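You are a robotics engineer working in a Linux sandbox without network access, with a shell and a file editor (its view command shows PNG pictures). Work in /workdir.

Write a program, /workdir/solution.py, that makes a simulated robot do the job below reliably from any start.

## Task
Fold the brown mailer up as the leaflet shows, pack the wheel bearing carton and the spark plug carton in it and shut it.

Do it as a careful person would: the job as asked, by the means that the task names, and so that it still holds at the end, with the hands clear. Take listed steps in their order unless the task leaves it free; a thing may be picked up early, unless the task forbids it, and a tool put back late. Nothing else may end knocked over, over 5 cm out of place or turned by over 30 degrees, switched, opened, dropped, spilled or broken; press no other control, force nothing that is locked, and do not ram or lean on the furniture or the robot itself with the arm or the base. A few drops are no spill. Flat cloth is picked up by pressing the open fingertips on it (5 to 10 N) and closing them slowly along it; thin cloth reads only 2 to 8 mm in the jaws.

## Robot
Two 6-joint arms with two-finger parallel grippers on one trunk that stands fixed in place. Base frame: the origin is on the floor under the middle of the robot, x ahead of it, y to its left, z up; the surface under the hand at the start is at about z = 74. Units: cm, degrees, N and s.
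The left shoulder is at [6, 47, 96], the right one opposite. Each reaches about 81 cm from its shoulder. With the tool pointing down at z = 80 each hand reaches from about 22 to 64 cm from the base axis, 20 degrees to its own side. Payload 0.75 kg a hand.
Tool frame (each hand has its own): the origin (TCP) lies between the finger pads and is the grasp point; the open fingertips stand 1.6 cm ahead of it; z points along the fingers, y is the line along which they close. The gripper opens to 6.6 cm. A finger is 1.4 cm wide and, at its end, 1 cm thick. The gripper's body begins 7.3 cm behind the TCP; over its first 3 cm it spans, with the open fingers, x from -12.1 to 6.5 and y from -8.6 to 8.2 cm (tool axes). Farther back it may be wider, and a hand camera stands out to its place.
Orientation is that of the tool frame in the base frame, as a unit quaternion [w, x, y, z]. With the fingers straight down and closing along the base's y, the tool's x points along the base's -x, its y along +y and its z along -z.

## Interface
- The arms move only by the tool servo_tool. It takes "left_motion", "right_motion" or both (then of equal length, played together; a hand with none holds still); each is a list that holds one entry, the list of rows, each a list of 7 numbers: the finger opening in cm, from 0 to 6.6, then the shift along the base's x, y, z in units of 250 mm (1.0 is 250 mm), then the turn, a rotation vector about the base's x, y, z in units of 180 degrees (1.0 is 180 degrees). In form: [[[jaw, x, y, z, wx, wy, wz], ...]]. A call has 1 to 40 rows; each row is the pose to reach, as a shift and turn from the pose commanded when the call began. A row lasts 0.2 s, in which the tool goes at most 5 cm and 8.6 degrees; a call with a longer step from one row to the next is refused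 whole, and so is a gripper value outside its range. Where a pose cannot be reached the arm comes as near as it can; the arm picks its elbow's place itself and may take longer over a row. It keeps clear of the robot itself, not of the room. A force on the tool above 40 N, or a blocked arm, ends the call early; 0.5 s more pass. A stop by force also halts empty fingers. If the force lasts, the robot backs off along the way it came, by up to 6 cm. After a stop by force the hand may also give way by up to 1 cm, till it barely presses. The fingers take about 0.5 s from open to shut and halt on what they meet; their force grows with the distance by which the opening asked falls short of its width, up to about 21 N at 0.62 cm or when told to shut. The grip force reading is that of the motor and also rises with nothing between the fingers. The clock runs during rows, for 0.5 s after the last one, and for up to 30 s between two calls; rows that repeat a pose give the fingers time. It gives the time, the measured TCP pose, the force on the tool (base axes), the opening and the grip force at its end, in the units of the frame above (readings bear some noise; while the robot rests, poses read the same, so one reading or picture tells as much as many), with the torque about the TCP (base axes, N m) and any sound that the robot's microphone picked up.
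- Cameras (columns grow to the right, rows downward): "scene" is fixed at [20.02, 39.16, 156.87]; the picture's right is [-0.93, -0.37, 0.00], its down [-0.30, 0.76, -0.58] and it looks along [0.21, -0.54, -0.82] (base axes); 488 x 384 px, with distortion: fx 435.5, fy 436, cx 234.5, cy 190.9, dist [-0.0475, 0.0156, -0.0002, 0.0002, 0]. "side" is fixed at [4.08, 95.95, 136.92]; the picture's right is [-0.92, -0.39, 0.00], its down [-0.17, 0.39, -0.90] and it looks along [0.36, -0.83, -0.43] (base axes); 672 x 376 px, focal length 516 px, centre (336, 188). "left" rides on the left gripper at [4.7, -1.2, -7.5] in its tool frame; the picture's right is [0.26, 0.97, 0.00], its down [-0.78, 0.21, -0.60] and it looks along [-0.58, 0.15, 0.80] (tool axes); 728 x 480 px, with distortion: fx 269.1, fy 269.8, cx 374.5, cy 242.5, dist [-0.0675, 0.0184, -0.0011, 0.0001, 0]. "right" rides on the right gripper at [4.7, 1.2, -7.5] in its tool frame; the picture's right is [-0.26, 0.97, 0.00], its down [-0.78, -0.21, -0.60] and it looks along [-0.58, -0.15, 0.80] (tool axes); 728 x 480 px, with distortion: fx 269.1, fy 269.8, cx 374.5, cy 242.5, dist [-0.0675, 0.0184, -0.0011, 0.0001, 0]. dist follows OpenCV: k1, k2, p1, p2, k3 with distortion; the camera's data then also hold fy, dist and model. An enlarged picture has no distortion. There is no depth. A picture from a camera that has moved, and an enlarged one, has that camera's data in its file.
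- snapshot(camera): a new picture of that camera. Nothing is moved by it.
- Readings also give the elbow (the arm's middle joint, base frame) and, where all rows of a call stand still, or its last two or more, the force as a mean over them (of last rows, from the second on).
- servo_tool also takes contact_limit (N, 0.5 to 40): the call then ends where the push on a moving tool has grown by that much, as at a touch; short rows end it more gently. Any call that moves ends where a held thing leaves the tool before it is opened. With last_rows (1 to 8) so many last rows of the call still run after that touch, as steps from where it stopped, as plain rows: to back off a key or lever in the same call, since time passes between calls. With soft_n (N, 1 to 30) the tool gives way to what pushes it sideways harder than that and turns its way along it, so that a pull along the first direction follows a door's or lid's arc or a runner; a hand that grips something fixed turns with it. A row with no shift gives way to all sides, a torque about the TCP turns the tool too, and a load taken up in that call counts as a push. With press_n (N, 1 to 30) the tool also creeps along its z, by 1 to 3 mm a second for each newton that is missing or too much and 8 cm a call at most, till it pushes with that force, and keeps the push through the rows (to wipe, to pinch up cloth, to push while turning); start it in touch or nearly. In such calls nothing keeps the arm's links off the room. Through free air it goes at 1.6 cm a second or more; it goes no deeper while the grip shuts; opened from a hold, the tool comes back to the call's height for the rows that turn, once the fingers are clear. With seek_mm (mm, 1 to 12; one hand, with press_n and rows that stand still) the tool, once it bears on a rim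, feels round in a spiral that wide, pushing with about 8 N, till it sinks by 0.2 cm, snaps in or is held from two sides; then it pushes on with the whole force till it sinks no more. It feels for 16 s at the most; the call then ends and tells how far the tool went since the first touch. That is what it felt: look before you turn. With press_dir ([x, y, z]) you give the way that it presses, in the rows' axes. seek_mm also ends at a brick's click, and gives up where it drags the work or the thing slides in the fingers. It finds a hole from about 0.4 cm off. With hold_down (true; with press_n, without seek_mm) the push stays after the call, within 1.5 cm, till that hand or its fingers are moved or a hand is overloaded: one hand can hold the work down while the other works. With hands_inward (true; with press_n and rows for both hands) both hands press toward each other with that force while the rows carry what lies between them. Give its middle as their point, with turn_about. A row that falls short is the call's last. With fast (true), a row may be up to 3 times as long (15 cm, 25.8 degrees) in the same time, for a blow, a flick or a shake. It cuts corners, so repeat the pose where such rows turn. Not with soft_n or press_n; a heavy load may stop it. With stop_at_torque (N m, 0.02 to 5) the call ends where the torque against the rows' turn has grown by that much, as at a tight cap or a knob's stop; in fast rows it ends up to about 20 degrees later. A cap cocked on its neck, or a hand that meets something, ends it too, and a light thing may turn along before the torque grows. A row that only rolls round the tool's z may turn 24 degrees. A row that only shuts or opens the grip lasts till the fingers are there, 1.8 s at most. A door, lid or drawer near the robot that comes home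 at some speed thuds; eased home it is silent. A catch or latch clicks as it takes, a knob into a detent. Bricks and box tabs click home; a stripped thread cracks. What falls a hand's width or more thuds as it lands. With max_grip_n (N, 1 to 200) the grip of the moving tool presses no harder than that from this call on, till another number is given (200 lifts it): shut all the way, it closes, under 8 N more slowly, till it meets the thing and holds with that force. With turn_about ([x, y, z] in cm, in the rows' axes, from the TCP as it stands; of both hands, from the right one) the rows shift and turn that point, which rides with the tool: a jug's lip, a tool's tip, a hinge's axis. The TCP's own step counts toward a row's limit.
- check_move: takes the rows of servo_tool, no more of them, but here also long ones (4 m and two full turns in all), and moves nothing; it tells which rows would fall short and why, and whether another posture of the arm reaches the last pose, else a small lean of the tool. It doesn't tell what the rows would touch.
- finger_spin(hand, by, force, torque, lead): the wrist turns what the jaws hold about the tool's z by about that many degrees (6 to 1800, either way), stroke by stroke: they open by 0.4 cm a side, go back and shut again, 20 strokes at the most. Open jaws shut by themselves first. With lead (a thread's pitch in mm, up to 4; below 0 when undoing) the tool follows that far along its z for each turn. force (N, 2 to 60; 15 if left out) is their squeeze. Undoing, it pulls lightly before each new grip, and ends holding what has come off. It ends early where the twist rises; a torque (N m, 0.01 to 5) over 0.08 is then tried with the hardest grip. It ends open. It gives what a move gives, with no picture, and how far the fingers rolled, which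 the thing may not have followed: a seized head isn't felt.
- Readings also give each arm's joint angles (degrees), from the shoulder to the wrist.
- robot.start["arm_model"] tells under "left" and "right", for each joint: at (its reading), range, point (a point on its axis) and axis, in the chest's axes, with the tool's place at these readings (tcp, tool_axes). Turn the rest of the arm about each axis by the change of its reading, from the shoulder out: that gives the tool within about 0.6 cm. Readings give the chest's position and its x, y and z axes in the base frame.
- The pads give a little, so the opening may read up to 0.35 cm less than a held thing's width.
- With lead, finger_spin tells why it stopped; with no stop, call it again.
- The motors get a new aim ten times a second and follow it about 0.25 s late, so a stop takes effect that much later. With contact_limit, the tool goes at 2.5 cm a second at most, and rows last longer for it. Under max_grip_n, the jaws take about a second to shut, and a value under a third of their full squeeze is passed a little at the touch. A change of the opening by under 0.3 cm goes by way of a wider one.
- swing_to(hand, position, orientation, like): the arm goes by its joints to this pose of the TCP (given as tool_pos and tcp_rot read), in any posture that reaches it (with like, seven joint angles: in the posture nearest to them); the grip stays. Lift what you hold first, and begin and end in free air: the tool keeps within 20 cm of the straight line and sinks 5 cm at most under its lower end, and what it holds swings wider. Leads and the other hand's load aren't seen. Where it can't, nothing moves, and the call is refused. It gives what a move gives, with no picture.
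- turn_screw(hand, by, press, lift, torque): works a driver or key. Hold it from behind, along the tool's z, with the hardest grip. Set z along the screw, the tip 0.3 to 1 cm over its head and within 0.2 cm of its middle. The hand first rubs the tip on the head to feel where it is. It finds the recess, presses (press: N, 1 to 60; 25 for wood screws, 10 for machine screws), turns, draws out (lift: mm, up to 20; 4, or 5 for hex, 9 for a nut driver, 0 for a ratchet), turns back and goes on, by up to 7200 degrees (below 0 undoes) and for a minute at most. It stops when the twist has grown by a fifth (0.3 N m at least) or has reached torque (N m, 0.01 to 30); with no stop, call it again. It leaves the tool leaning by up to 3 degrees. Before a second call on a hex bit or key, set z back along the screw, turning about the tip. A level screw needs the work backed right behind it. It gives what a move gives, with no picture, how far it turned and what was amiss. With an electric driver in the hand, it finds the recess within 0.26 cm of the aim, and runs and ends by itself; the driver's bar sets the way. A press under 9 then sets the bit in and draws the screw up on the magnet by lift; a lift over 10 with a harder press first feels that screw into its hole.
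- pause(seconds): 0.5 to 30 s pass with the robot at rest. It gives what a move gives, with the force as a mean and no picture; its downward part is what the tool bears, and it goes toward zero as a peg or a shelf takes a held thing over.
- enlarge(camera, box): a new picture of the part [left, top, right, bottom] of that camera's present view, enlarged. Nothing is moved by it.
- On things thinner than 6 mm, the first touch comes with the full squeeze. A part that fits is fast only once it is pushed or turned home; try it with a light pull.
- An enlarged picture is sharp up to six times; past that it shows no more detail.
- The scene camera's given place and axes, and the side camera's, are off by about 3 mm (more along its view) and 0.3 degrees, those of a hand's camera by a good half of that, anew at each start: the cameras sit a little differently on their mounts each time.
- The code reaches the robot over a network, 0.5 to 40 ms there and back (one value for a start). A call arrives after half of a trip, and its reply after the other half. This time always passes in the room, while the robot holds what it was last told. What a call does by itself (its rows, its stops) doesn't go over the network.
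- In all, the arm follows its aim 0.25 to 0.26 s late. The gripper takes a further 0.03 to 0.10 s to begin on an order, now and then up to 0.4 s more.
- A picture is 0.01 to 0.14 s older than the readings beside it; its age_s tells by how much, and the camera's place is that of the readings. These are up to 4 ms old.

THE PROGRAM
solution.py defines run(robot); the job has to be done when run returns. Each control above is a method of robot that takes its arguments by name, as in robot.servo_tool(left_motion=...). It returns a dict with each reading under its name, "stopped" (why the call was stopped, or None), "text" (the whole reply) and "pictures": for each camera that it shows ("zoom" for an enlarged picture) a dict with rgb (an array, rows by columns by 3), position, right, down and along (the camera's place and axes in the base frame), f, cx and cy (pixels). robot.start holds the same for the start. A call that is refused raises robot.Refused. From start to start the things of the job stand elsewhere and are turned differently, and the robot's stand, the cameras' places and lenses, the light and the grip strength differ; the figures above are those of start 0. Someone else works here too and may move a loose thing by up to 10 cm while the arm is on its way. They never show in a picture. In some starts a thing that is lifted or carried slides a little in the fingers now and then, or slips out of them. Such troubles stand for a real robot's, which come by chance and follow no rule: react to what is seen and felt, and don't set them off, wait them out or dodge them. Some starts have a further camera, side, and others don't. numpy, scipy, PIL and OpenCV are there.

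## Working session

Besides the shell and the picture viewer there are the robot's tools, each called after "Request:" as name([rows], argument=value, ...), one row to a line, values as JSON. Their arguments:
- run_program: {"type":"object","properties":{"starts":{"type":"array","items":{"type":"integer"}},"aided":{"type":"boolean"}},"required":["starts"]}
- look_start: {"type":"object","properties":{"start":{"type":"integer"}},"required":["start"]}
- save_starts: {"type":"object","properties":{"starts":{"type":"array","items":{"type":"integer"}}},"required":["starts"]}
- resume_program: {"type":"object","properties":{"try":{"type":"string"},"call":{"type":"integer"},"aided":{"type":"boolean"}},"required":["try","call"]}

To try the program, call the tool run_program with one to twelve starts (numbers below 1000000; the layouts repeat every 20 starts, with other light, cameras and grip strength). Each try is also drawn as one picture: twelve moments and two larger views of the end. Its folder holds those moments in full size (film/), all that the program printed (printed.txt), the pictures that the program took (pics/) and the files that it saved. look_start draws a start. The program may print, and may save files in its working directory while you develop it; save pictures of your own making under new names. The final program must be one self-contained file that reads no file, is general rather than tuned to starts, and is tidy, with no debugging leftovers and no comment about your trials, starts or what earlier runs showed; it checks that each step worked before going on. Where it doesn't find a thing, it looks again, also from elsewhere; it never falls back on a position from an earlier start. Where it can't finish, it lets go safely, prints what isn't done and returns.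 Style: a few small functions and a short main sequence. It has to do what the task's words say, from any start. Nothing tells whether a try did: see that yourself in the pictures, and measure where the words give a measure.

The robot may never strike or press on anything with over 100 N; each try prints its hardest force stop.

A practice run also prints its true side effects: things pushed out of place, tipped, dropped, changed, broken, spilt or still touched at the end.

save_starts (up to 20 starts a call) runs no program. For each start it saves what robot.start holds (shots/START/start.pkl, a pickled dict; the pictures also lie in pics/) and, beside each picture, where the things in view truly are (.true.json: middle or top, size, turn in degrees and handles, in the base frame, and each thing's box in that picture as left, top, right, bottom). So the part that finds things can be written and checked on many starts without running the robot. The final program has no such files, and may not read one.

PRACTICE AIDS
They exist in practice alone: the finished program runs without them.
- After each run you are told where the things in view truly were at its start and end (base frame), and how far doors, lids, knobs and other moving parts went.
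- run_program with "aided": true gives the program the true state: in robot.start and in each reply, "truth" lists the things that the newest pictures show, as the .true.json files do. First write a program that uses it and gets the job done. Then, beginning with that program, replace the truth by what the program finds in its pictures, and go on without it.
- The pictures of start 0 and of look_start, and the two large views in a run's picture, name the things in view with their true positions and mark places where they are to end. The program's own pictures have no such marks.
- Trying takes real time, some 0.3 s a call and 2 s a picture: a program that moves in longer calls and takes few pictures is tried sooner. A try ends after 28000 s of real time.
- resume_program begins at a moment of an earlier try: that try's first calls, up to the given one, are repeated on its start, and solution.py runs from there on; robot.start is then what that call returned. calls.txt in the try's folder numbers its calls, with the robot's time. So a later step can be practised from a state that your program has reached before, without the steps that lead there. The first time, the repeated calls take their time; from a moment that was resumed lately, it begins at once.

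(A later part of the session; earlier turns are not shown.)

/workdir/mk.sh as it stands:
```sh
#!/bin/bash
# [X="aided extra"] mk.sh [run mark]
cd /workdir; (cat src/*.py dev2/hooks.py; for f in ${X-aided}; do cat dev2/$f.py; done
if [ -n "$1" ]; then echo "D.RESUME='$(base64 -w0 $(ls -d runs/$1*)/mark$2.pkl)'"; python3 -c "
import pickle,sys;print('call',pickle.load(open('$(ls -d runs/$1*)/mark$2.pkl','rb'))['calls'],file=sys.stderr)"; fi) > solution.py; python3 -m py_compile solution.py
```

```bash
cd /workdir && pkill -f dev2/ns.py; X="aided noside" ./mk.sh && tail -5 solution.py && rm -rf dev2/src_055 && cp -r src dev2/src_055
```

```text
_init = Cell.__init__
def init(self, robot):
    _init(self, robot); self.fixed.pop('side', None)
Cell.__init__ = init
```

Request:
run_program(starts=[60,61,62,66,70,71,73,74,75,77,78,79], aided=true)

```text
start 60: the program ran to its end; ended at 1383 s after 728 calls; force stops 1, the hardest at 40 N; side effects: none; picture: runs/058_start60/film.png
truly, at the start (base frame, cm): brown mailer middle [38.1, -1.4, 74.1], turned -81.0 degrees; wheel bearing carton middle [38.2, -27.2, 74.8], turned 101.0 degrees; brown mailer inside top [38.5, -1.4, 74.2], turned -81.0 degrees; spark plug carton middle [56.6, -22.1, 75.0], turned -37.0 degrees; brown mailer left front ear middle [29.1, 7.6, 74.1], turned to -0.0 degrees (shut 90.0, open 0.0); brown mailer front wall middle [30.7, -2.6, 74.1], turned to 0.0 degrees (shut 90.0, open 0.0); brown mailer right inner wall middle [41.0, -19.0, 74.1], turned to -0.0 degrees (shut 90.0, open 0.0); brown mailer left outer wall middle [36.2, 10.0, 74.1], turned to -0.0 degrees (shut 90.0, open 0.0); brown mailer left wall top middle [35.7, 13.1, 74.1], turned to -0.0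 degrees (shut 90.0, open 0.0); brown mailer right wall top middle [40.4, -16.0, 74.1], turned to -0.0 degrees (shut 90.0, open 0.0); brown mailer left inner wall middle [35.2, 16.2, 74.1], turned to -0.0 degrees (shut 90.0, open 0.0); brown mailer right front ear middle [32.5, -12.8, 74.1], turned to -0.0 degrees (shut 90.0, open 0.0); brown mailer left back ear middle [43.7, 10.0, 74.1], turned to 0.0 degrees (shut 90.0, open 0.0); brown mailer back wall middle [45.5, -0.2, 74.1], turned to -0.0 degrees (shut 90.0, open 0.0); brown mailer right outer wall middle [39.9, -12.8, 74.1], turned to -0.0 degrees (shut 90.0, open 0.0); brown mailer right back ear middle [47.0, -10.4, 74.1], turned to 0.0 degrees (shut 90.0, open 0.0)
truly, at the end (base frame, cm): brown mailer middle [36.7, 0.9, 74.1], turned -89.0 degrees; wheel bearing carton middle [36.4, -3.5, 75.0], turned -89.0 degrees; brown mailer inside top [37.1, 1.0, 74.2], turned -89.0 degrees; spark plug carton middle [38.8, 3.2, 75.2], turned 96.0 degrees; brown mailer left wall top middle [36.5, 9.3, 80.0], turned to 85.9 degrees (shut 90.0, open 0.0); brown mailer right wall top middle [36.9, -7.4, 80.0], turned to 92.9 degrees (shut 90.0, open 0.0); brown mailer left outer wall middle [36.5, 9.5, 77.1], turned to 89.5 degrees (shut 90.0, open 0.0); brown mailer left front ear middle [33.5, 9.2, 77.1], turned to 89.3 degrees (shut 90.0, open 0.0); brown mailer left lid wing middle [36.8, 8.6, 77.6], turned to 92.8 degrees (shut 90.0, open 0.0); brown mailer left inner wall middle [36.5, 9.0, 77.2], turned to 93.3 degrees (shut 90.0, open 0.0); brown mailer left back ear middle [39.1, 9.4, 76.9], turned to 89.4 degrees (shut 90.0, open 0.0); brown mailer right front ear middle [33.9, -7.5, 77.1], turned to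 89.3 degrees (shut 90.0, open 0.0); brown mailer right outer wall middle [36.9, -7.7, 77.1], turned to 89.5 degrees (shut 90.0, open 0.0); brown mailer right lid wing middle [37.1, -6.7, 77.6], turned to 92.6 degrees (shut 90.0, open 0.0); brown mailer right inner wall middle [36.9, -7.1, 77.1], turned to 86.4 degrees (shut 90.0, open 0.0); brown mailer right back ear middle [39.5, -7.3, 76.9], turned to 89.4 degrees (shut 90.0, open 0.0)
truly, parts that move: brown mailer left front ear turns from 90 (shut) to 0 (open) degrees: -0 at the start, -4.6 to 146.7 on the way, 89.3 at the end; brown mailer front wall turns from 90 (shut) to 0 (open) degrees: 0 at the start, 0 to 142.1 on the way, 82.9 at the end; brown mailer right inner wall turns from 90 (shut) to 0 (open) degrees: -0 at the start, -0.1 to 108.5 on the way, 86.4 at the end; brown mailer left outer wall turns from 90 (shut) to 0 (open) degrees: -0 at the start, -1.4 to 90.3 on the way, 89.5 at the end; brown mailer left wall top turns from 90 (shut) to 0 (open) degrees: -0 at the start, -0.3 to 87.6 on the way, 85.9 at the end; brown mailer right wall top turns from 90 (shut) to 0 (open) degrees: -0 at the start, -0 to 100.8 on the way, 92.9 at the end; brown mailer left inner wall turns from 90 (shut) to 0 (open) degrees: -0 at the start, -0 to 109.4 on the way, 93.3 at the end; brown mailer right front ear turns from 90 (shut) to 0 (open) degrees: -0 at the start, -5.7 to 146.2 on the way, 89.3 at the end
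0N/j6.6] lid=93 tuck=86 
  look a96 t1382 [] lid=88 tuck=90 x=37.5 
The mailer is packed and shut.

start 61: the program ran to its end; ended at 1329 s after 663 calls; force stops 0; side effects: none; picture: runs/058_start61/film.png
truly, at the start (base frame, cm): brown mailer middle [41.5, 6.9, 74.1], turned -152.0 degrees; wheel bearing carton middle [60.6, -27.1, 74.8], turned 25.0 degrees; brown mailer inside top [41.7, 6.5, 74.2], turned -152.0 degrees; spark plug carton middle [40.6, -32.6, 75.0], turned 15.0 degrees; brown mailer right lid wing middle [39.7, -11.1, 74.1], turned to 0.0 degrees (shut 90.0, open 0.0); brown mailer tuck flap middle [51.7, -12.7, 74.1], turned to -0.0 degrees (shut 90.0, open 0.0); brown mailer right front ear middle [28.9, 8.6, 74.1], turned to -0.0 degrees (shut 90.0, open 0.0); brown mailer right outer wall middle [31.3, 1.5, 74.1], turned to -0.0 degrees (shut 90.0, open 0.0); brown mailer right wall top middle [28.4, 0.0, 74.1], turned to -0.0 degrees (shut 90.0, open 0.0); brown mailer right inner wall middle [25.7, -1.4, 74.1], turned to -0.0 degrees (shut 90.0, open 0.0); brown mailer lid middle [48.4, -6.4, 74.1], turned to -0.0 degrees (shut 90.0, open 0.0); brown mailer front wall middle [38.0, 13.5, 74.1], turned to 0.0 degrees (shut 90.0, open 0.0); brown mailer right back ear middle [35.8, -4.5, 74.1], turned to 0.0 degrees (shut 90.0, open 0.0); brown mailer back wall middle [45.0, 0.2, 74.1], turned to -0.0 degrees (shut 90.0, open 0.0); brown mailer left front ear middle [47.2, 18.2, 74.1], turned to -0.0 degrees (shut 90.0, open 0.0); brown mailer left lid wing middle [57.2, -1.9, 74.1], turned to 0.0 degrees (shut 90.0, open 0.0)
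truly, at the end (base frame, cm): brown mailer middle [37.1, 1.2, 74.1], turned -89.0 degrees; wheel bearing carton middle [36.5, -3.3, 75.0], turned 90.0 degrees; brown mailer inside top [37.5, 1.2, 74.2], turned -89.0 degrees; spark plug carton middle [38.7, 3.4, 75.2], turned 98.0 degrees; brown mailer left wall top middle [37.0, 9.6, 80.0], turned to 88.0 degrees (shut 90.0, open 0.0); brown mailer right wall top middle [37.3, -7.1, 80.0], turned to 86.1 degrees (shut 90.0, open 0.0); brown mailer left outer wall middle [37.0, 9.8, 77.1], turned to 89.5 degrees (shut 90.0, open 0.0); brown mailer left lid wing middle [37.1, 8.9, 77.6], turned to 91.7 degrees (shut 90.0, open 0.0); brown mailer left front ear middle [34.0, 9.5, 77.1], turned to 89.3 degrees (shut 90.0, open 0.0); brown mailer left inner wall middle [37.0, 9.3, 77.1], turned to 91.3 degrees (shut 90.0, open 0.0); brown mailer left back ear middle [39.5, 9.6, 76.8], turned to 89.4 degrees (shut 90.0, open 0.0); brown mailer right front ear middle [34.3, -7.2, 77.1], turned to 89.3 degrees (shut 90.0, open 0.0); brown mailer right outer wall middle [37.3, -7.4, 77.1], turned to 89.6 degrees (shut 90.0, open 0.0); brown mailer right lid wing middle [37.3, -6.5, 77.6], turned to 90.8 degrees (shut 90.0, open 0.0); brown mailer right inner wall middle [37.3, -6.9, 77.2], turned to 93.2 degrees (shut 90.0, open 0.0); brown mailer right back ear middle [39.8, -7.1, 76.8], turned to 89.4 degrees (shut 90.0, open 0.0)
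truly, parts that move: brown mailer right lid wing turns from 90 (shut) to 0 (open) degrees: 0 at the start, -13 to 154.3 on the way, 90.8 at the end; brown mailer tuck flap turns from 90 (shut) to 0 (open) degrees: -0 at the start, -0 to 112.6 on the way, 88.1 at the end; brown mailer right front ear turns from 90 (shut) to 0 (open) degrees: -0 at the start, -5.1 to 143.7 on the way, 89.3 at the end; brown mailer right outer wall turns from 90 (shut) to 0 (open) degrees: -0 at the start, -0.7 to 90.2 on the way, 89.6 at the end; brown mailer right wall top turns from 90 (shut) to 0 (open) degrees: -0 at the start, -0.5 to 88.9 on the way, 86.1 at the end; brown mailer right inner wall turns from 90 (shut) to 0 (open) degrees: -0 at the start, -0 to 110.3 on the way, 93.2 at the end; brown mailer lid turns from 90 (shut) to 0 (open) degrees: -0 at the start, -2 to 91.4 on the way, 91.3 at the end; brown mailer front wall turns from 90 (shut) to 0 (open) degrees: 0 at the start, 0 to 141.8 on the way, 82.4 at the end
uck=91 lid=88 x=37.1 
  look a97 t1329 [] Lwin=102 Rout=94 !Lwin=92
The mailer is packed and shut.

start 62: the program ran to its end; ended at 1223 s after 582 calls; force stops 0; side effects: none; picture: runs/058_start62/film.png
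truly, at the start (base frame, cm): brown mailer middle [34.9, 1.5, 74.1], turned -85.0 degrees; wheel bearing carton middle [33.3, -32.8, 74.8], turned 107.0 degrees; brown mailer inside top [35.3, 1.5, 74.2], turned -85.0 degrees; spark plug carton middle [30.7, -24.1, 75.0], turned -122.0 degrees; brown mailer left outer wall middle [33.8, 13.0, 74.1], turned to -0.0 degrees (shut 90.0, open 0.0); brown mailer front wall middle [27.4, 0.8, 74.1], turned to 0.0 degrees (shut 90.0, open 0.0); brown mailer back wall middle [42.4, 2.1, 74.1], turned to -0.0 degrees (shut 90.0, open 0.0); brown mailer left front ear middle [26.6, 11.1, 74.1], turned to -0.0 degrees (shut 90.0, open 0.0); brown mailer left back ear middle [41.3, 12.4, 74.1], turned to 0.0 degrees (shut 90.0, open 0.0); brown mailer left wall top middle [33.6, 16.1, 74.1], turned to -0.0 degrees (shut 90.0, open 0.0); brown mailer left inner wall middle [33.3, 19.2, 74.1], turned to -0.0 degrees (shut 90.0, open 0.0); brown mailer lid middle [49.8, 2.8, 74.1], turned to -0.0 degrees (shut 90.0, open 0.0); brown mailer left lid wing middle [49.0, 12.7, 74.1], turned to 0.0 degrees (shut 90.0, open 0.0); brown mailer right outer wall middle [36.0, -10.0, 74.1], turned to -0.0 degrees (shut 90.0, open 0.0); brown mailer right front ear middle [28.5, -9.5, 74.1], turned to -0.0 degrees (shut 90.0, open 0.0); brown mailer right back ear middle [43.2, -8.2, 74.1], turned to 0.0 degrees (shut 90.0, open 0.0)
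truly, at the end (base frame, cm): brown mailer middle [36.7, 1.2, 74.1], turned -88.0 degrees; wheel bearing carton middle [35.8, -3.1, 75.0], turned -86.0 degrees; brown mailer inside top [37.1, 1.2, 74.2], turned -88.0 degrees; spark plug carton middle [38.2, 3.8, 75.2], turned -82.0 degrees; brown mailer left wall top middle [36.4, 9.5, 80.0], turned to 92.4 degrees (shut 90.0, open 0.0); brown mailer right wall top middle [37.0, -7.2, 80.0], turned to 87.1 degrees (shut 90.0, open 0.0); brown mailer left outer wall middle [36.4, 9.8, 77.1], turned to 89.5 degrees (shut 90.0, open 0.0); brown mailer left lid wing middle [36.4, 8.8, 77.6], turned to 92.7 degrees (shut 90.0, open 0.0); brown mailer left front ear middle [33.4, 9.4, 77.1], turned to 89.3 degrees (shut 90.0, open 0.0); brown mailer left inner wall middle [36.4, 9.3, 77.1], turned to 86.8 degrees (shut 90.0, open 0.0); brown mailer left back ear middle [38.9, 9.6, 76.8], turned to 89.4 degrees (shut 90.0, open 0.0); brown mailer right front ear middle [34.0, -7.3, 77.1], turned to 89.3 degrees (shut 90.0, open 0.0); brown mailer right outer wall middle [37.0, -7.4, 77.1], turned to 89.5 degrees (shut 90.0, open 0.0); brown mailer right lid wing middle [37.0, -6.5, 77.6], turned to 90.7 degrees (shut 90.0, open 0.0); brown mailer right inner wall middle [37.0, -6.9, 77.1], turned to 92.2 degrees (shut 90.0, open 0.0); brown mailer right back ear middle [39.5, -7.1, 76.8], turned to 89.4 degrees (shut 90.0, open 0.0)
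truly, parts that move: brown mailer left outer wall turns from 90 (shut) to 0 (open) degrees: -0 at the start, -1.5 to 90.3 on the way, 89.5 at the end; brown mailer front wall turns from 90 (shut) to 0 (open) degrees: 0 at the start, 0 to 142.2 on the way, 82.8 at the end; brown mailer back wall turns from 90 (shut) to 0 (open) degrees: -0 at the start, -0.4 to 152.9 on the way, 91.3 at the end; brown mailer left front ear turns from 90 (shut) to 0 (open) degrees: -0 at the start, -4.8 to 144.9 on the way, 89.3 at the end; brown mailer left back ear turns from 90 (shut) to 0 (open) degrees: 0 at the start, -27.8 to 146.9 on the way, 89.4 at the end; brown mailer left wall top turns from 90 (shut) to 0 (open) degrees: -0 at the start, -0 to 99.3 on the way, 92.4 at the end; brown mailer left inner wall turns from 90 (shut) to 0 (open) degrees: -0 at the start, -0 to 108.1 on the way, 86.8 at the end; brown mailer lid turns from 90 (shut) to 0 (open) degrees: -0 at the start, -3.2 to 91.4 on the way, 91.3 at the end
lid=91 tuck=88 
  look a95 t1223 [] lid=86 Lwin=103 x=37.3 !Lwin=93
The mailer is packed and shut.

start 66: the program ran to its end; ended at 1240 s after 652 calls; force stops 0; side effects: none; picture: runs/058_start66/film.png
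truly, at the start (base frame, cm): brown mailer middle [35.7, -1.7, 74.1], turned -126.0 degrees; wheel bearing carton middle [31.5, -27.4, 74.8], turned 106.0 degrees; brown mailer inside top [36.1, -1.9, 74.2], turned -126.0 degrees; spark plug carton middle [53.8, -23.6, 75.1], turned 148.0 degrees; brown mailer front wall middle [29.6, 2.7, 74.1], turned to -0.0 degrees (shut 90.0, open 0.0); brown mailer left front ear middle [35.8, 11.0, 74.1], turned to -0.0 degrees (shut 90.0, open 0.0); brown mailer left outer wall middle [42.5, 7.7, 74.1], turned to -0.0 degrees (shut 90.0, open 0.0); brown mailer back wall middle [41.9, -6.1, 74.1], turned to -0.0 degrees (shut 90.0, open 0.0); brown mailer left wall top middle [44.4, 10.3, 74.1], turned to -0.0 degrees (shut 90.0, open 0.0); brown mailer left back ear middle [47.8, 2.4, 74.1], turned to 0.0 degrees (shut 90.0, open 0.0); brown mailer right front ear middle [23.7, -5.7, 74.1], turned to 0.0 degrees (shut 90.0, open 0.0); brown mailer left inner wall middle [46.2, 12.8, 74.1], turned to -0.0 degrees (shut 90.0, open 0.0); brown mailer right outer wall middle [29.0, -11.0, 74.1], turned to 0.0 degrees (shut 90.0, open 0.0); brown mailer right back ear middle [35.6, -14.3, 74.1], turned to 0.0 degrees (shut 90.0, open 0.0); brown mailer right wall top middle [27.1, -13.6, 74.1], turned to -0.0 degrees (shut 90.0, open 0.0); brown mailer lid middle [47.9, -10.5, 74.1], turned to -0.0 degrees (shut 90.0, open 0.0)
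truly, at the end (base frame, cm): brown mailer middle [37.4, 1.4, 74.1], turned -87.0 degrees; wheel bearing carton middle [36.9, -2.9, 75.0], turned -88.0 degrees; brown mailer inside top [37.8, 1.4, 74.2], turned -87.0 degrees; spark plug carton middle [39.2, 4.1, 75.2], turned -83.0 degrees; brown mailer left wall top middle [37.0, 9.8, 80.0], turned to 91.2 degrees (shut 90.0, open 0.0); brown mailer right wall top middle [37.9, -6.9, 80.0], turned to 87.8 degrees (shut 90.0, open 0.0); brown mailer left outer wall middle [36.9, 10.0, 77.1], turned to 89.5 degrees (shut 90.0, open 0.0); brown mailer left lid wing middle [37.2, 9.1, 77.6], turned to 92.3 degrees (shut 90.0, open 0.0); brown mailer left front ear middle [34.0, 9.6, 77.1], turned to 89.3 degrees (shut 90.0, open 0.0); brown mailer left inner wall middle [37.0, 9.5, 77.1], turned to 88.1 degrees (shut 90.0, open 0.0); brown mailer left back ear middle [39.6, 9.9, 76.9], turned to 89.4 degrees (shut 90.0, open 0.0); brown mailer right front ear middle [34.9, -7.1, 77.1], turned to 89.3 degrees (shut 90.0, open 0.0); brown mailer right outer wall middle [37.9, -7.2, 77.1], turned to 89.5 degrees (shut 90.0, open 0.0); brown mailer right lid wing middle [38.0, -6.3, 77.6], turned to 89.0 degrees (shut 90.0, open 0.0); brown mailer right inner wall middle [37.9, -6.7, 77.1], turned to 91.5 degrees (shut 90.0, open 0.0); brown mailer right back ear middle [40.5, -6.8, 76.9], turned to 89.4 degrees (shut 90.0, open 0.0)
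truly, parts that move: brown mailer front wall turns from 90 (shut) to 0 (open) degrees: -0 at the start, -0 to 141.7 on the way, 82.5 at the end; brown mailer left front ear turns from 90 (shut) to 0 (open) degrees: -0 at the start, -4.2 to 144.7 on the way, 89.3 at the end; brown mailer left outer wall turns from 90 (shut) to 0 (open) degrees: -0 at the start, -1.1 to 90.3 on the way, 89.5 at the end; brown mailer back wall turns from 90 (shut) to 0 (open) degrees: -0 at the start, -0.7 to 152 on the way, 90 at the end; brown mailer left wall top turns from 90 (shut) to 0 (open) degrees: -0 at the start, -0.1 to 103.1 on the way, 91.2 at the end; brown mailer left back ear turns from 90 (shut) to 0 (open) degrees: 0 at the start, -27.6 to 135.6 on the way, 89.4 at the end; brown mailer right front ear turns from 90 (shut) to 0 (open) degrees: 0 at the start, -4.9 to 151.1 on the way, 89.3 at the end; brown mailer left inner wall turns from 90 (shut) to 0 (open) degrees: -0 at the start, -0 to 108.3 on the way, 88.1 at the end
=92 
  look a96 t1240 [] lid=87 Lbe=77 Rfe=80 y=1.2 !Rfe=89 !Lbe=89
The mailer is packed and shut.

start 70: the program ran to its end; ended at 1181 s after 628 calls; force stops 0; side effects: none; picture: runs/058_start70/film.png
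truly, at the start (base frame, cm): brown mailer middle [36.8, 2.5, 74.1], turned 112.0 degrees; wheel bearing carton middle [51.7, -25.5, 74.8], turned 101.0 degrees; brown mailer inside top [36.4, 2.4, 74.2], turned 112.0 degrees; spark plug carton middle [45.1, -29.8, 75.0], turned -110.0 degrees; brown mailer right outer wall middle [32.4, 13.2, 74.1], turned to -0.0 degrees (shut 90.0, open 0.0); brown mailer right front ear middle [39.7, 14.9, 74.1], turned to -0.0 degrees (shut 90.0, open 0.0); brown mailer right back ear middle [26.1, 9.3, 74.1], turned to 0.0 degrees (shut 90.0, open 0.0); brown mailer right wall top middle [31.2, 16.2, 74.1], turned to -0.0 degrees (shut 90.0, open 0.0); brown mailer front wall middle [43.7, 5.3, 74.1], turned to 0.0 degrees (shut 90.0, open 0.0); brown mailer back wall middle [29.8, -0.3, 74.1], turned to -0.0 degrees (shut 90.0, open 0.0); brown mailer right inner wall middle [30.1, 19.0, 74.1], turned to -0.0 degrees (shut 90.0, open 0.0); brown mailer right lid wing middle [19.1, 6.1, 74.1], turned to 0.0 degrees (shut 90.0, open 0.0); brown mailer lid middle [22.9, -3.1, 74.1], turned to -0.0 degrees (shut 90.0, open 0.0); brown mailer left outer wall middle [41.1, -8.2, 74.1], turned to -0.0 degrees (shut 90.0, open 0.0); brown mailer left front ear middle [47.5, -4.3, 74.1], turned to -0.0 degrees (shut 90.0, open 0.0); brown mailer left back ear middle [33.8, -9.8, 74.1], turned to 0.0 degrees (shut 90.0, open 0.0)
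truly, at the end (base frame, cm): brown mailer middle [38.0, 1.0, 74.1], turned -88.0 degrees; wheel bearing carton middle [37.4, -3.3, 75.0], turned -88.0 degrees; brown mailer inside top [38.4, 1.0, 74.2], turned -88.0 degrees; spark plug carton middle [39.8, 3.4, 75.2], turned -83.0 degrees; brown mailer left wall top middle [37.7, 9.4, 80.0], turned to 88.5 degrees (shut 90.0, open 0.0); brown mailer right wall top middle [38.3, -7.4, 80.0], turned to 88.7 degrees (shut 90.0, open 0.0); brown mailer left outer wall middle [37.7, 9.6, 77.1], turned to 89.5 degrees (shut 90.0, open 0.0); brown mailer left lid wing middle [37.8, 8.7, 77.6], turned to 92.7 degrees (shut 90.0, open 0.0); brown mailer left front ear middle [34.7, 9.3, 77.1], turned to 89.3 degrees (shut 90.0, open 0.0); brown mailer left inner wall middle [37.7, 9.1, 77.1], turned to 90.8 degrees (shut 90.0, open 0.0); brown mailer left back ear middle [40.3, 9.5, 76.8], turned to 89.4 degrees (shut 90.0, open 0.0); brown mailer right front ear middle [35.3, -7.5, 77.1], turned to 89.3 degrees (shut 90.0, open 0.0); brown mailer right outer wall middle [38.3, -7.6, 77.1], turned to 89.5 degrees (shut 90.0, open 0.0); brown mailer right lid wing middle [38.4, -6.6, 77.6], turned to 92.5 degrees (shut 90.0, open 0.0); brown mailer right inner wall middle [38.3, -7.1, 77.1], turned to 90.6 degrees (shut 90.0, open 0.0); brown mailer right back ear middle [40.9, -7.2, 76.8], turned to 89.4 degrees (shut 90.0, open 0.0)
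truly, parts that move: brown mailer right outer wall turns from 90 (shut) to 0 (open) degrees: -0 at the start, -0.6 to 90.4 on the way, 89.5 at the end; brown mailer right front ear turns from 90 (shut) to 0 (open) degrees: -0 at the start, -5 to 146.9 on the way, 89.3 at the end; brown mailer right back ear turns from 90 (shut) to 0 (open) degrees: 0 at the start, -12.2 to 139.8 on the way, 89.4 at the end; brown mailer right wall top turns from 90 (shut) to 0 (open) degrees: -0 at the start, -0 to 102.7 on the way, 88.7 at the end; brown mailer front wall turns from 90 (shut) to 0 (open) degrees: 0 at the start, 0 to 141.6 on the way, 81.9 at the end; brown mailer back wall turns from 90 (shut) to 0 (open) degrees: -0 at the start, -0.7 to 151.3 on the way, 90.8 at the end; brown mailer right inner wall turns from 90 (shut) to 0 (open) degrees: -0 at the start, -0.1 to 107.8 on the way, 90.6 at the end; brown mailer right lid wing turns from 90 (shut) to 0 (open) degrees: 0 at the start, -13.3 to 154.7 on the way, 92.5 at the end
ed t1149 [l0.3/8N/j6.5] tuck=88 lid=92 
  look a96 t1181 [] x=37.5 
The mailer is packed and shut.

start 71: the program ran to its end; ended at 1182 s after 619 calls; force stops 0; side effects: none; picture: runs/058_start71/film.png
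truly, at the start (base frame, cm): brown mailer middle [33.5, 6.5, 74.1], turned -157.0 degrees; wheel bearing carton middle [52.8, -19.2, 74.8], turned -123.0 degrees; brown mailer inside top [33.6, 6.1, 74.2], turned -157.0 degrees; spark plug carton middle [22.8, -23.7, 75.0], turned -111.0 degrees; brown mailer front wall middle [30.5, 13.4, 74.1], turned to 0.0 degrees (shut 90.0, open 0.0); brown mailer left front ear middle [40.0, 17.3, 74.1], turned to -0.0 degrees (shut 90.0, open 0.0); brown mailer left outer wall middle [44.1, 11.1, 74.1], turned to -0.0 degrees (shut 90.0, open 0.0); brown mailer back wall middle [36.4, -0.4, 74.1], turned to -0.0 degrees (shut 90.0, open 0.0); brown mailer right front ear middle [21.1, 9.2, 74.1], turned to -0.0 degrees (shut 90.0, open 0.0); brown mailer left back ear middle [45.8, 3.8, 74.1], turned to 0.0 degrees (shut 90.0, open 0.0); brown mailer right outer wall middle [22.8, 2.0, 74.1], turned to -0.0 degrees (shut 90.0, open 0.0); brown mailer left wall top middle [47.0, 12.3, 74.1], turned to -0.0 degrees (shut 90.0, open 0.0); brown mailer right back ear middle [26.9, -4.3, 74.1], turned to 0.0 degrees (shut 90.0, open 0.0); brown mailer left inner wall middle [49.9, 13.5, 74.1], turned to -0.0 degrees (shut 90.0, open 0.0); brown mailer right wall top middle [19.9, 0.7, 74.1], turned to -0.0 degrees (shut 90.0, open 0.0); brown mailer lid middle [39.4, -7.3, 74.1], turned to -0.0 degrees (shut 90.0, open 0.0)
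truly, at the end (base frame, cm): brown mailer middle [36.8, 1.0, 74.1], turned -88.0 degrees; wheel bearing carton middle [36.3, -3.5, 75.0], turned 2.0 degrees; brown mailer inside top [37.2, 1.0, 74.2], turned -88.0 degrees; spark plug carton middle [39.3, 3.4, 75.2], turned -83.0 degrees; brown mailer left wall top middle [36.6, 9.4, 80.0], turned to 89.1 degrees (shut 90.0, open 0.0); brown mailer right wall top middle [37.0, -7.4, 80.0], turned to 94.4 degrees (shut 90.0, open 0.0); brown mailer left outer wall middle [36.5, 9.6, 77.1], turned to 89.5 degrees (shut 90.0, open 0.0); brown mailer left lid wing middle [36.6, 8.7, 77.6], turned to 92.3 degrees (shut 90.0, open 0.0); brown mailer left front ear middle [33.6, 9.3, 77.1], turned to 89.3 degrees (shut 90.0, open 0.0); brown mailer left inner wall middle [36.6, 9.1, 77.1], turned to 90.2 degrees (shut 90.0, open 0.0); brown mailer left back ear middle [39.1, 9.4, 76.8], turned to 89.4 degrees (shut 90.0, open 0.0); brown mailer right front ear middle [34.1, -7.4, 77.1], turned to 89.3 degrees (shut 90.0, open 0.0); brown mailer right outer wall middle [37.0, -7.6, 77.1], turned to 89.6 degrees (shut 90.0, open 0.0); brown mailer right lid wing middle [37.0, -6.6, 77.6], turned to 92.7 degrees (shut 90.0, open 0.0); brown mailer right inner wall middle [37.0, -7.1, 77.1], turned to 84.9 degrees (shut 90.0, open 0.0); brown mailer right back ear middle [39.6, -7.3, 76.8], turned to 89.4 degrees (shut 90.0, open 0.0)
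truly, parts that move: brown mailer front wall turns from 90 (shut) to 0 (open) degrees: 0 at the start, -0.1 to 142.3 on the way, 83.4 at the end; brown mailer left front ear turns from 90 (shut) to 0 (open) degrees: -0 at the start, -4.8 to 145.9 on the way, 89.3 at the end; brown mailer left outer wall turns from 90 (shut) to 0 (open) degrees: -0 at the start, -1.5 to 90.3 on the way, 89.5 at the end; brown mailer back wall turns from 90 (shut) to 0 (open) degrees: -0 at the start, -0.5 to 152.9 on the way, 91.2 at the end; brown mailer right front ear turns from 90 (shut) to 0 (open) degrees: -0 at the start, -5.7 to 151.8 on the way, 89.3 at the end; brown mailer left back ear turns from 90 (shut) to 0 (open) degrees: 0 at the start, -27.6 to 141.8 on the way, 89.4 at the end; brown mailer right outer wall turns from 90 (shut) to 0 (open) degrees: -0 at the start, -1.6 to 90.4 on the way, 89.6 at the end; brown mailer left wall top turns from 90 (shut) to 0 (open) degrees: -0 at the start, -0.1 to 96.8 on the way, 89.1 at the end
 lid=91 
  look a95 t1182 [] lid=85 tuck=84 Rtop=89 Rinn=90 x=37.2 
The mailer is packed and shut.

start 73: the program ran to its end; ended at 932 s after 465 calls; force stops 2, the hardest at 44 N; side effects: none; picture: runs/058_start73/film.png
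truly, at the start (base frame, cm): brown mailer middle [36.0, 2.7, 74.1], turned -107.0 degrees; wheel bearing carton middle [29.5, -20.9, 74.8], turned -135.0 degrees; brown mailer inside top [36.3, 2.6, 74.2], turned -107.0 degrees; spark plug carton middle [46.1, -25.8, 75.0], turned 113.0 degrees; brown mailer front wall middle [28.8, 4.9, 74.1], turned to 0.0 degrees (shut 90.0, open 0.0); brown mailer right front ear middle [25.9, -5.1, 74.1], turned to -0.0 degrees (shut 90.0, open 0.0); brown mailer left front ear middle [31.9, 14.7, 74.1], turned to -0.0 degrees (shut 90.0, open 0.0); brown mailer right outer wall middle [32.6, -8.4, 74.1], turned to -0.0 degrees (shut 90.0, open 0.0); brown mailer back wall middle [43.2, 0.5, 74.1], turned to -0.0 degrees (shut 90.0, open 0.0); brown mailer right wall top middle [31.7, -11.4, 74.1], turned to -0.0 degrees (shut 90.0, open 0.0); brown mailer left outer wall middle [39.3, 13.7, 74.1], turned to -0.0 degrees (shut 90.0, open 0.0); brown mailer right back ear middle [40.0, -9.3, 74.1], turned to 0.0 degrees (shut 90.0, open 0.0); brown mailer right inner wall middle [30.8, -14.4, 74.1], turned to -0.0 degrees (shut 90.0, open 0.0); brown mailer left wall top middle [40.2, 16.8, 74.1], turned to -0.0 degrees (shut 90.0, open 0.0); brown mailer left back ear middle [46.0, 10.4, 74.1], turned to 0.0 degrees (shut 90.0, open 0.0); brown mailer left inner wall middle [41.1, 19.8, 74.1], turned to -0.0 degrees (shut 90.0, open 0.0)
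truly, at the end (base frame, cm): brown mailer middle [38.2, -4.2, 74.1], turned -91.0 degrees; wheel bearing carton middle [27.8, -27.4, 74.8], turned 179.0 degrees; brown mailer inside top [38.6, -4.2, 74.2], turned -91.0 degrees; spark plug carton middle [47.0, -27.4, 75.0], turned 0.0 degrees; brown mailer right lid wing middle [44.5, -14.3, 84.4], turned to 1.0 degrees (shut 90.0, open 0.0); brown mailer tuck flap middle [46.0, -4.4, 91.3], turned to 0.0 degrees (shut 90.0, open 0.0); brown mailer right inner wall middle [37.9, -22.0, 75.4], turned to 0.7 degrees (shut 90.0, open 0.0); brown mailer right front ear middle [35.2, -12.7, 77.0], turned to 83.3 degrees (shut 90.0, open 0.0); brown mailer left lid wing middle [44.9, 5.6, 84.4], turned to -0.7 degrees (shut 90.0, open 0.0); brown mailer left inner wall middle [38.6, 12.8, 76.2], turned to 8.2 degrees (shut 90.0, open 0.0); brown mailer right wall top middle [38.0, -18.9, 74.9], turned to 0.7 degrees (shut 90.0, open 0.0); brown mailer right back ear middle [41.2, -12.9, 77.2], turned to 83.6 degrees (shut 90.0, open 0.0); brown mailer lid middle [44.7, -4.4, 84.3], turned to -0.1 degrees (shut 90.0, open 0.0); brown mailer right outer wall middle [38.0, -15.8, 74.5], turned to 7.6 degrees (shut 90.0, open 0.0); brown mailer left wall top middle [38.5, 10.5, 74.2], turned to 32.2 degrees (shut 90.0, open 0.0); brown mailer left front ear middle [35.5, 4.5, 77.0], turned to 79.0 degrees (shut 90.0, open 0.0)
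truly, parts that move: brown mailer front wall turns from 90 (shut) to 0 (open) degrees: 0 at the start, 0 to 142.4 on the way, 85.2 at the end; brown mailer right front ear turns from 90 (shut) to 0 (open) degrees: -0 at the start, -5.9 to 143.3 on the way, 83.3 at the end; brown mailer left front ear turns from 90 (shut) to 0 (open) degrees: -0 at the start, -4.9 to 146.7 on the way, 79 at the end; brown mailer right outer wall turns from 90 (shut) to 0 (open) degrees: -0 at the start, -1.9 to 24.2 on the way, 7.6 at the end; brown mailer back wall turns from 90 (shut) to 0 (open) degrees: -0 at the start, -0.6 to 151 on the way, 79.8 at the end; brown mailer right wall top turns from 90 (shut) to 0 (open) degrees: -0 at the start, -0.2 to 7.7 on the way, 0.7 at the end; brown mailer left outer wall turns from 90 (shut) to 0 (open) degrees: -0 at the start, -21.4 to 27.7 on the way, -0 at the end; brown mailer right back ear turns from 90 (shut) to 0 (open) degrees: 0 at the start, -11.6 to 141.4 on the way, 83.6 at the end
, pack wheel bearing carton, pack spark plug carton, fold tuck -1, fold wing -1, fold wing 1, shut

start 74: the program ran to its end; ended at 1173 s after 574 calls; force stops 0; side effects: none; picture: runs/058_start74/film.png
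truly, at the start (base frame, cm): brown mailer middle [33.1, 4.8, 74.1], turned -128.0 degrees; wheel bearing carton middle [49.6, -16.5, 74.9], turned -70.0 degrees; brown mailer inside top [33.4, 4.5, 74.2], turned -128.0 degrees; spark plug carton middle [40.9, -24.7, 75.0], turned 162.0 degrees; brown mailer front wall middle [27.2, 9.4, 74.1], turned to -0.0 degrees (shut 90.0, open 0.0); brown mailer left outer wall middle [40.3, 13.8, 74.1], turned to -0.0 degrees (shut 90.0, open 0.0); brown mailer back wall middle [39.0, 0.1, 74.1], turned to -0.0 degrees (shut 90.0, open 0.0); brown mailer left front ear middle [33.8, 17.4, 74.1], turned to -0.0 degrees (shut 90.0, open 0.0); brown mailer left back ear middle [45.3, 8.3, 74.1], turned to 0.0 degrees (shut 90.0, open 0.0); brown mailer left wall top middle [42.3, 16.3, 74.1], turned to -0.0 degrees (shut 90.0, open 0.0); brown mailer left inner wall middle [44.2, 18.7, 74.1], turned to -0.0 degrees (shut 90.0, open 0.0); brown mailer right outer wall middle [25.9, -4.3, 74.1], turned to 0.0 degrees (shut 90.0, open 0.0); brown mailer right front ear middle [20.9, 1.3, 74.1], turned to 0.0 degrees (shut 90.0, open 0.0); brown mailer right back ear middle [32.5, -7.9, 74.1], turned to 0.0 degrees (shut 90.0, open 0.0); brown mailer lid middle [44.9, -4.6, 74.1], turned to 0.0 degrees (shut 90.0, open 0.0); brown mailer left lid wing middle [51.1, 3.2, 74.1], turned to 0.0 degrees (shut 90.0, open 0.0)
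truly, at the end (base frame, cm): brown mailer middle [37.1, 0.2, 74.1], turned -88.0 degrees; wheel bearing carton middle [36.4, -4.4, 75.0], turned 95.0 degrees; brown mailer inside top [37.5, 0.2, 74.2], turned -88.0 degrees; spark plug carton middle [38.8, 2.5, 75.2], turned -87.0 degrees; brown mailer left wall top middle [36.8, 8.6, 80.0], turned to 89.1 degrees (shut 90.0, open 0.0); brown mailer right wall top middle [37.4, -8.1, 80.0], turned to 86.8 degrees (shut 90.0, open 0.0); brown mailer left outer wall middle [36.7, 8.8, 77.1], turned to 89.5 degrees (shut 90.0, open 0.0); brown mailer left lid wing middle [36.8, 7.9, 77.6], turned to 92.2 degrees (shut 90.0, open 0.0); brown mailer left front ear middle [33.7, 8.5, 77.1], turned to 89.3 degrees (shut 90.0, open 0.0); brown mailer left inner wall middle [36.8, 8.3, 77.1], turned to 90.2 degrees (shut 90.0, open 0.0); brown mailer left back ear middle [39.3, 8.7, 76.8], turned to 89.4 degrees (shut 90.0, open 0.0); brown mailer right front ear middle [34.4, -8.2, 77.1], turned to 89.3 degrees (shut 90.0, open 0.0); brown mailer right outer wall middle [37.4, -8.4, 77.1], turned to 89.5 degrees (shut 90.0, open 0.0); brown mailer right lid wing middle [37.4, -7.5, 77.6], turned to 90.2 degrees (shut 90.0, open 0.0); brown mailer right inner wall middle [37.3, -7.8, 77.2], turned to 92.5 degrees (shut 90.0, open 0.0); brown mailer right back ear middle [39.9, -8.0, 76.8], turned to 89.4 degrees (shut 90.0, open 0.0)
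truly, parts that move: brown mailer front wall turns from 90 (shut) to 0 (open) degrees: -0 at the start, -0 to 141.6 on the way, 82.3 at the end; brown mailer left outer wall turns from 90 (shut) to 0 (open) degrees: -0 at the start, -1.2 to 90.2 on the way, 89.5 at the end; brown mailer back wall turns from 90 (shut) to 0 (open) degrees: -0 at the start, -0.6 to 151.6 on the way, 91.2 at the end; brown mailer left front ear turns from 90 (shut) to 0 (open) degrees: -0 at the start, -4.1 to 142.2 on the way, 89.3 at the end; brown mailer left back ear turns from 90 (shut) to 0 (open) degrees: 0 at the start, -26.7 to 143.4 on the way, 89.4 at the end; brown mailer left wall top turns from 90 (shut) to 0 (open) degrees: -0 at the start, -0 to 102.9 on the way, 89.1 at the end; brown mailer left inner wall turns from 90 (shut) to 0 (open) degrees: -0 at the start, -0 to 107.9 on the way, 90.2 at the end; brown mailer right outer wall turns from 90 (shut) to 0 (open) degrees: 0 at the start, -1.5 to 90.3 on the way, 89.5 at the end
N/j6.6] lid=91 tuck=88 yaw=-88 
  look a96 t1173 [] front=82 y=0.7 
The mailer is packed and shut.

start 75: the program ran to its end; ended at 1165 s after 587 calls; force stops 0; side effects: none; picture: runs/058_start75/film.png
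truly, at the start (base frame, cm): brown mailer middle [36.1, -6.1, 74.1], turned -117.0 degrees; wheel bearing carton middle [37.3, -27.7, 74.8], turned -66.0 degrees; brown mailer inside top [36.5, -6.3, 74.2], turned -117.0 degrees; spark plug carton middle [24.8, -29.2, 75.0], turned 75.0 degrees; brown mailer front wall middle [29.4, -2.7, 74.1], turned to 0.0 degrees (shut 90.0, open 0.0); brown mailer left front ear middle [34.2, 6.5, 74.1], turned to -0.0 degrees (shut 90.0, open 0.0); brown mailer right front ear middle [24.9, -12.0, 74.1], turned to -0.0 degrees (shut 90.0, open 0.0); brown mailer left outer wall middle [41.4, 4.2, 74.1], turned to -0.0 degrees (shut 90.0, open 0.0); brown mailer right inner wall middle [28.1, -22.0, 74.1], turned to -0.0 degrees (shut 90.0, open 0.0); brown mailer right outer wall middle [30.9, -16.4, 74.1], turned to -0.0 degrees (shut 90.0, open 0.0); brown mailer left wall top middle [42.8, 7.1, 74.1], turned to -0.0 degrees (shut 90.0, open 0.0); brown mailer back wall middle [42.9, -9.5, 74.1], turned to -0.0 degrees (shut 90.0, open 0.0); brown mailer right wall top middle [29.5, -19.2, 74.1], turned to -0.0 degrees (shut 90.0, open 0.0); brown mailer right back ear middle [38.0, -18.6, 74.1], turned to 0.0 degrees (shut 90.0, open 0.0); brown mailer right lid wing middle [45.0, -21.7, 74.1], turned to 0.0 degrees (shut 90.0, open 0.0); brown mailer left back ear middle [47.4, -0.2, 74.1], turned to 0.0 degrees (shut 90.0, open 0.0)
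truly, at the end (base frame, cm): brown mailer middle [36.8, 0.7, 74.1], turned -88.0 degrees; wheel bearing carton middle [36.3, -3.7, 75.0], turned 93.0 degrees; brown mailer inside top [37.2, 0.7, 74.2], turned -88.0 degrees; spark plug carton middle [38.5, 3.2, 75.2], turned 98.0 degrees; brown mailer left wall top middle [36.4, 9.1, 80.0], turned to 91.3 degrees (shut 90.0, open 0.0); brown mailer right wall top middle [37.1, -7.7, 80.0], turned to 89.4 degrees (shut 90.0, open 0.0); brown mailer left outer wall middle [36.4, 9.3, 77.1], turned to 89.5 degrees (shut 90.0, open 0.0); brown mailer left lid wing middle [36.5, 8.4, 77.6], turned to 92.5 degrees (shut 90.0, open 0.0); brown mailer left front ear middle [33.5, 8.9, 77.1], turned to 89.3 degrees (shut 90.0, open 0.0); brown mailer left inner wall middle [36.4, 8.8, 77.1], turned to 88.0 degrees (shut 90.0, open 0.0); brown mailer left back ear middle [39.0, 9.2, 76.8], turned to 89.4 degrees (shut 90.0, open 0.0); brown mailer right front ear middle [34.2, -7.8, 77.1], turned to 89.3 degrees (shut 90.0, open 0.0); brown mailer right outer wall middle [37.1, -7.9, 77.1], turned to 89.5 degrees (shut 90.0, open 0.0); brown mailer right lid wing middle [37.2, -6.9, 77.6], turned to 92.5 degrees (shut 90.0, open 0.0); brown mailer right inner wall middle [37.1, -7.4, 77.1], turned to 89.9 degrees (shut 90.0, open 0.0); brown mailer right back ear middle [39.7, -7.5, 76.8], turned to 89.4 degrees (shut 90.0, open 0.0)
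truly, parts that move: brown mailer front wall turns from 90 (shut) to 0 (open) degrees: 0 at the start, 0 to 142.3 on the way, 82.6 at the end; brown mailer left front ear turns from 90 (shut) to 0 (open) degrees: -0 at the start, -4.8 to 148.8 on the way, 89.3 at the end; brown mailer right front ear turns from 90 (shut) to 0 (open) degrees: -0 at the start, -5.7 to 150.9 on the way, 89.3 at the end; brown mailer left outer wall turns from 90 (shut) to 0 (open) degrees: -0 at the start, -1.5 to 90.4 on the way, 89.5 at the end; brown mailer right inner wall turns from 90 (shut) to 0 (open) degrees: -0 at the start, -0.1 to 108.2 on the way, 89.9 at the end; brown mailer right outer wall turns from 90 (shut) to 0 (open) degrees: -0 at the start, -1.5 to 90.3 on the way, 89.5 at the end; brown mailer left wall top turns from 90 (shut) to 0 (open) degrees: -0 at the start, -0.2 to 103.2 on the way, 91.3 at the end; brown mailer back wall turns from 90 (shut) to 0 (open) degrees: -0 at the start, -0.5 to 151.2 on the way, 91.2 at the end
ed t1132 [l0.5/7N/j6.6] lid=90 tuck=89 
  look a96 t1164 [] lid=86 
The mailer is packed and shut.

start 77: the program ran to its end; ended at 1316 s after 659 calls; force stops 0; side effects: none; picture: runs/058_start77/film.png
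truly, at the start (base frame, cm): brown mailer middle [42.1, 11.3, 74.1], turned -159.0 degrees; wheel bearing carton middle [41.1, -21.5, 74.8], turned -74.0 degrees; brown mailer inside top [42.3, 11.0, 74.2], turned -159.0 degrees; spark plug carton middle [31.9, -21.0, 75.0], turned -16.0 degrees; brown mailer right lid wing middle [38.3, -6.2, 74.1], turned to 0.0 degrees (shut 90.0, open 0.0); brown mailer tuck flap middle [50.1, -9.3, 74.1], turned to -0.0 degrees (shut 90.0, open 0.0); brown mailer lid middle [47.5, -2.6, 74.1], turned to -0.0 degrees (shut 90.0, open 0.0); brown mailer right front ear middle [29.9, 14.5, 74.1], turned to -0.0 degrees (shut 90.0, open 0.0); brown mailer right outer wall middle [31.4, 7.2, 74.1], turned to -0.0 degrees (shut 90.0, open 0.0); brown mailer right back ear middle [35.2, 0.8, 74.1], turned to 0.0 degrees (shut 90.0, open 0.0); brown mailer right wall top middle [28.4, 6.0, 74.1], turned to -0.0 degrees (shut 90.0, open 0.0); brown mailer front wall middle [39.4, 18.4, 74.1], turned to 0.0 degrees (shut 90.0, open 0.0); brown mailer right inner wall middle [25.5, 4.9, 74.1], turned to -0.0 degrees (shut 90.0, open 0.0); brown mailer back wall middle [44.9, 4.3, 74.1], turned to -0.0 degrees (shut 90.0, open 0.0); brown mailer left lid wing middle [56.8, 0.9, 74.1], turned to 0.0 degrees (shut 90.0, open 0.0); brown mailer left front ear middle [49.1, 21.9, 74.1], turned to -0.0 degrees (shut 90.0, open 0.0)
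truly, at the end (base frame, cm): brown mailer middle [37.4, 1.1, 74.1], turned -88.0 degrees; wheel bearing carton middle [36.7, -3.4, 75.0], turned 91.0 degrees; brown mailer inside top [37.8, 1.1, 74.2], turned -88.0 degrees; spark plug carton middle [38.9, 3.5, 75.2], turned 99.0 degrees; brown mailer left wall top middle [37.1, 9.5, 80.0], turned to 88.2 degrees (shut 90.0, open 0.0); brown mailer right wall top middle [37.7, -7.3, 80.0], turned to 86.4 degrees (shut 90.0, open 0.0); brown mailer left outer wall middle [37.1, 9.7, 77.1], turned to 89.5 degrees (shut 90.0, open 0.0); brown mailer left lid wing middle [37.1, 8.7, 77.6], turned to 93.9 degrees (shut 90.0, open 0.0); brown mailer left front ear middle [34.1, 9.4, 77.1], turned to 89.3 degrees (shut 90.0, open 0.0); brown mailer left inner wall middle [37.1, 9.2, 77.1], turned to 91.1 degrees (shut 90.0, open 0.0); brown mailer left back ear middle [39.6, 9.6, 76.8], turned to 89.4 degrees (shut 90.0, open 0.0); brown mailer right front ear middle [34.7, -7.4, 77.1], turned to 89.3 degrees (shut 90.0, open 0.0); brown mailer right outer wall middle [37.7, -7.5, 77.1], turned to 89.5 degrees (shut 90.0, open 0.0); brown mailer right lid wing middle [37.7, -6.5, 77.6], turned to 92.3 degrees (shut 90.0, open 0.0); brown mailer right inner wall middle [37.7, -7.0, 77.2], turned to 92.8 degrees (shut 90.0, open 0.0); brown mailer right back ear middle [40.2, -7.2, 76.8], turned to 89.4 degrees (shut 90.0, open 0.0)
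truly, parts that move: brown mailer right lid wing turns from 90 (shut) to 0 (open) degrees: 0 at the start, -12.9 to 154.5 on the way, 92.3 at the end; brown mailer tuck flap turns from 90 (shut) to 0 (open) degrees: -0 at the start, -0 to 116.8 on the way, 88.1 at the end; brown mailer lid turns from 90 (shut) to 0 (open) degrees: -0 at the start, -2.4 to 91.4 on the way, 91.3 at the end; brown mailer right front ear turns from 90 (shut) to 0 (open) degrees: -0 at the start, -5.7 to 148.2 on the way, 89.3 at the end; brown mailer right outer wall turns from 90 (shut) to 0 (open) degrees: -0 at the start, -1.8 to 90.2 on the way, 89.5 at the end; brown mailer right back ear turns from 90 (shut) to 0 (open) degrees: 0 at the start, -13.4 to 138.9 on the way, 89.4 at the end; brown mailer right wall top turns from 90 (shut) to 0 (open) degrees: -0 at the start, -0.1 to 88.3 on the way, 86.4 at the end; brown mailer front wall turns from 90 (shut) to 0 (open) degrees: 0 at the start, 0 to 142.2 on the way, 82.5 at the end

  look a94 t1315 [] lid=87 Ltop=96 Linn=86 Lwin=99 Rout=94 x=37.3 
The mailer is packed and shut.

start 78: the program ran to its end; ended at 1169 s after 577 calls; force stops 0; side effects: none; picture: runs/058_start78/film.png
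truly, at the start (base frame, cm): brown mailer middle [33.3, -0.6, 74.1], turned -94.0 degrees; wheel bearing carton middle [47.2, -22.3, 74.8], turned 144.0 degrees; brown mailer inside top [33.7, -0.6, 74.2], turned -94.0 degrees; spark plug carton middle [37.2, -27.0, 75.0], turned 60.0 degrees; brown mailer front wall middle [25.8, -0.1, 74.1], turned to 0.0 degrees (shut 90.0, open 0.0); brown mailer right inner wall middle [32.1, -18.4, 74.1], turned to -0.0 degrees (shut 90.0, open 0.0); brown mailer left front ear middle [26.6, 10.2, 74.1], turned to -0.0 degrees (shut 90.0, open 0.0); brown mailer right wall top middle [32.3, -15.3, 74.1], turned to -0.0 degrees (shut 90.0, open 0.0); brown mailer left outer wall middle [34.0, 10.9, 74.1], turned to -0.0 degrees (shut 90.0, open 0.0); brown mailer back wall middle [40.8, -1.1, 74.1], turned to -0.0 degrees (shut 90.0, open 0.0); brown mailer right front ear middle [25.2, -10.4, 74.1], turned to -0.0 degrees (shut 90.0, open 0.0); brown mailer right outer wall middle [32.5, -12.1, 74.1], turned to -0.0 degrees (shut 90.0, open 0.0); brown mailer left wall top middle [34.2, 14.1, 74.1], turned to -0.0 degrees (shut 90.0, open 0.0); brown mailer right back ear middle [39.9, -11.4, 74.1], turned to 0.0 degrees (shut 90.0, open 0.0); brown mailer left back ear middle [41.3, 9.2, 74.1], turned to 0.0 degrees (shut 90.0, open 0.0); brown mailer left inner wall middle [34.4, 17.2, 74.1], turned to -0.0 degrees (shut 90.0, open 0.0)
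truly, at the end (base frame, cm): brown mailer middle [36.6, 0.9, 74.1], turned -88.0 degrees; wheel bearing carton middle [36.1, -3.6, 75.0], turned -88.0 degrees; brown mailer inside top [37.0, 0.9, 74.2], turned -88.0 degrees; spark plug carton middle [38.6, 3.5, 75.2], turned 96.0 degrees; brown mailer left wall top middle [36.4, 9.3, 80.0], turned to 88.2 degrees (shut 90.0, open 0.0); brown mailer right wall top middle [36.8, -7.5, 80.0], turned to 87.6 degrees (shut 90.0, open 0.0); brown mailer left outer wall middle [36.4, 9.5, 77.1], turned to 89.5 degrees (shut 90.0, open 0.0); brown mailer left lid wing middle [36.4, 8.6, 77.6], turned to 91.6 degrees (shut 90.0, open 0.0); brown mailer left front ear middle [33.4, 9.2, 77.1], turned to 89.3 degrees (shut 90.0, open 0.0); brown mailer left inner wall middle [36.4, 9.0, 77.1], turned to 91.1 degrees (shut 90.0, open 0.0); brown mailer left back ear middle [38.9, 9.3, 76.8], turned to 89.4 degrees (shut 90.0, open 0.0); brown mailer right front ear middle [33.9, -7.6, 77.1], turned to 89.3 degrees (shut 90.0, open 0.0); brown mailer right outer wall middle [36.9, -7.7, 77.1], turned to 89.5 degrees (shut 90.0, open 0.0); brown mailer right lid wing middle [36.9, -6.8, 77.6], turned to 92.0 degrees (shut 90.0, open 0.0); brown mailer right inner wall middle [36.8, -7.2, 77.1], turned to 91.7 degrees (shut 90.0, open 0.0); brown mailer right back ear middle [39.4, -7.4, 76.8], turned to 89.4 degrees (shut 90.0, open 0.0)
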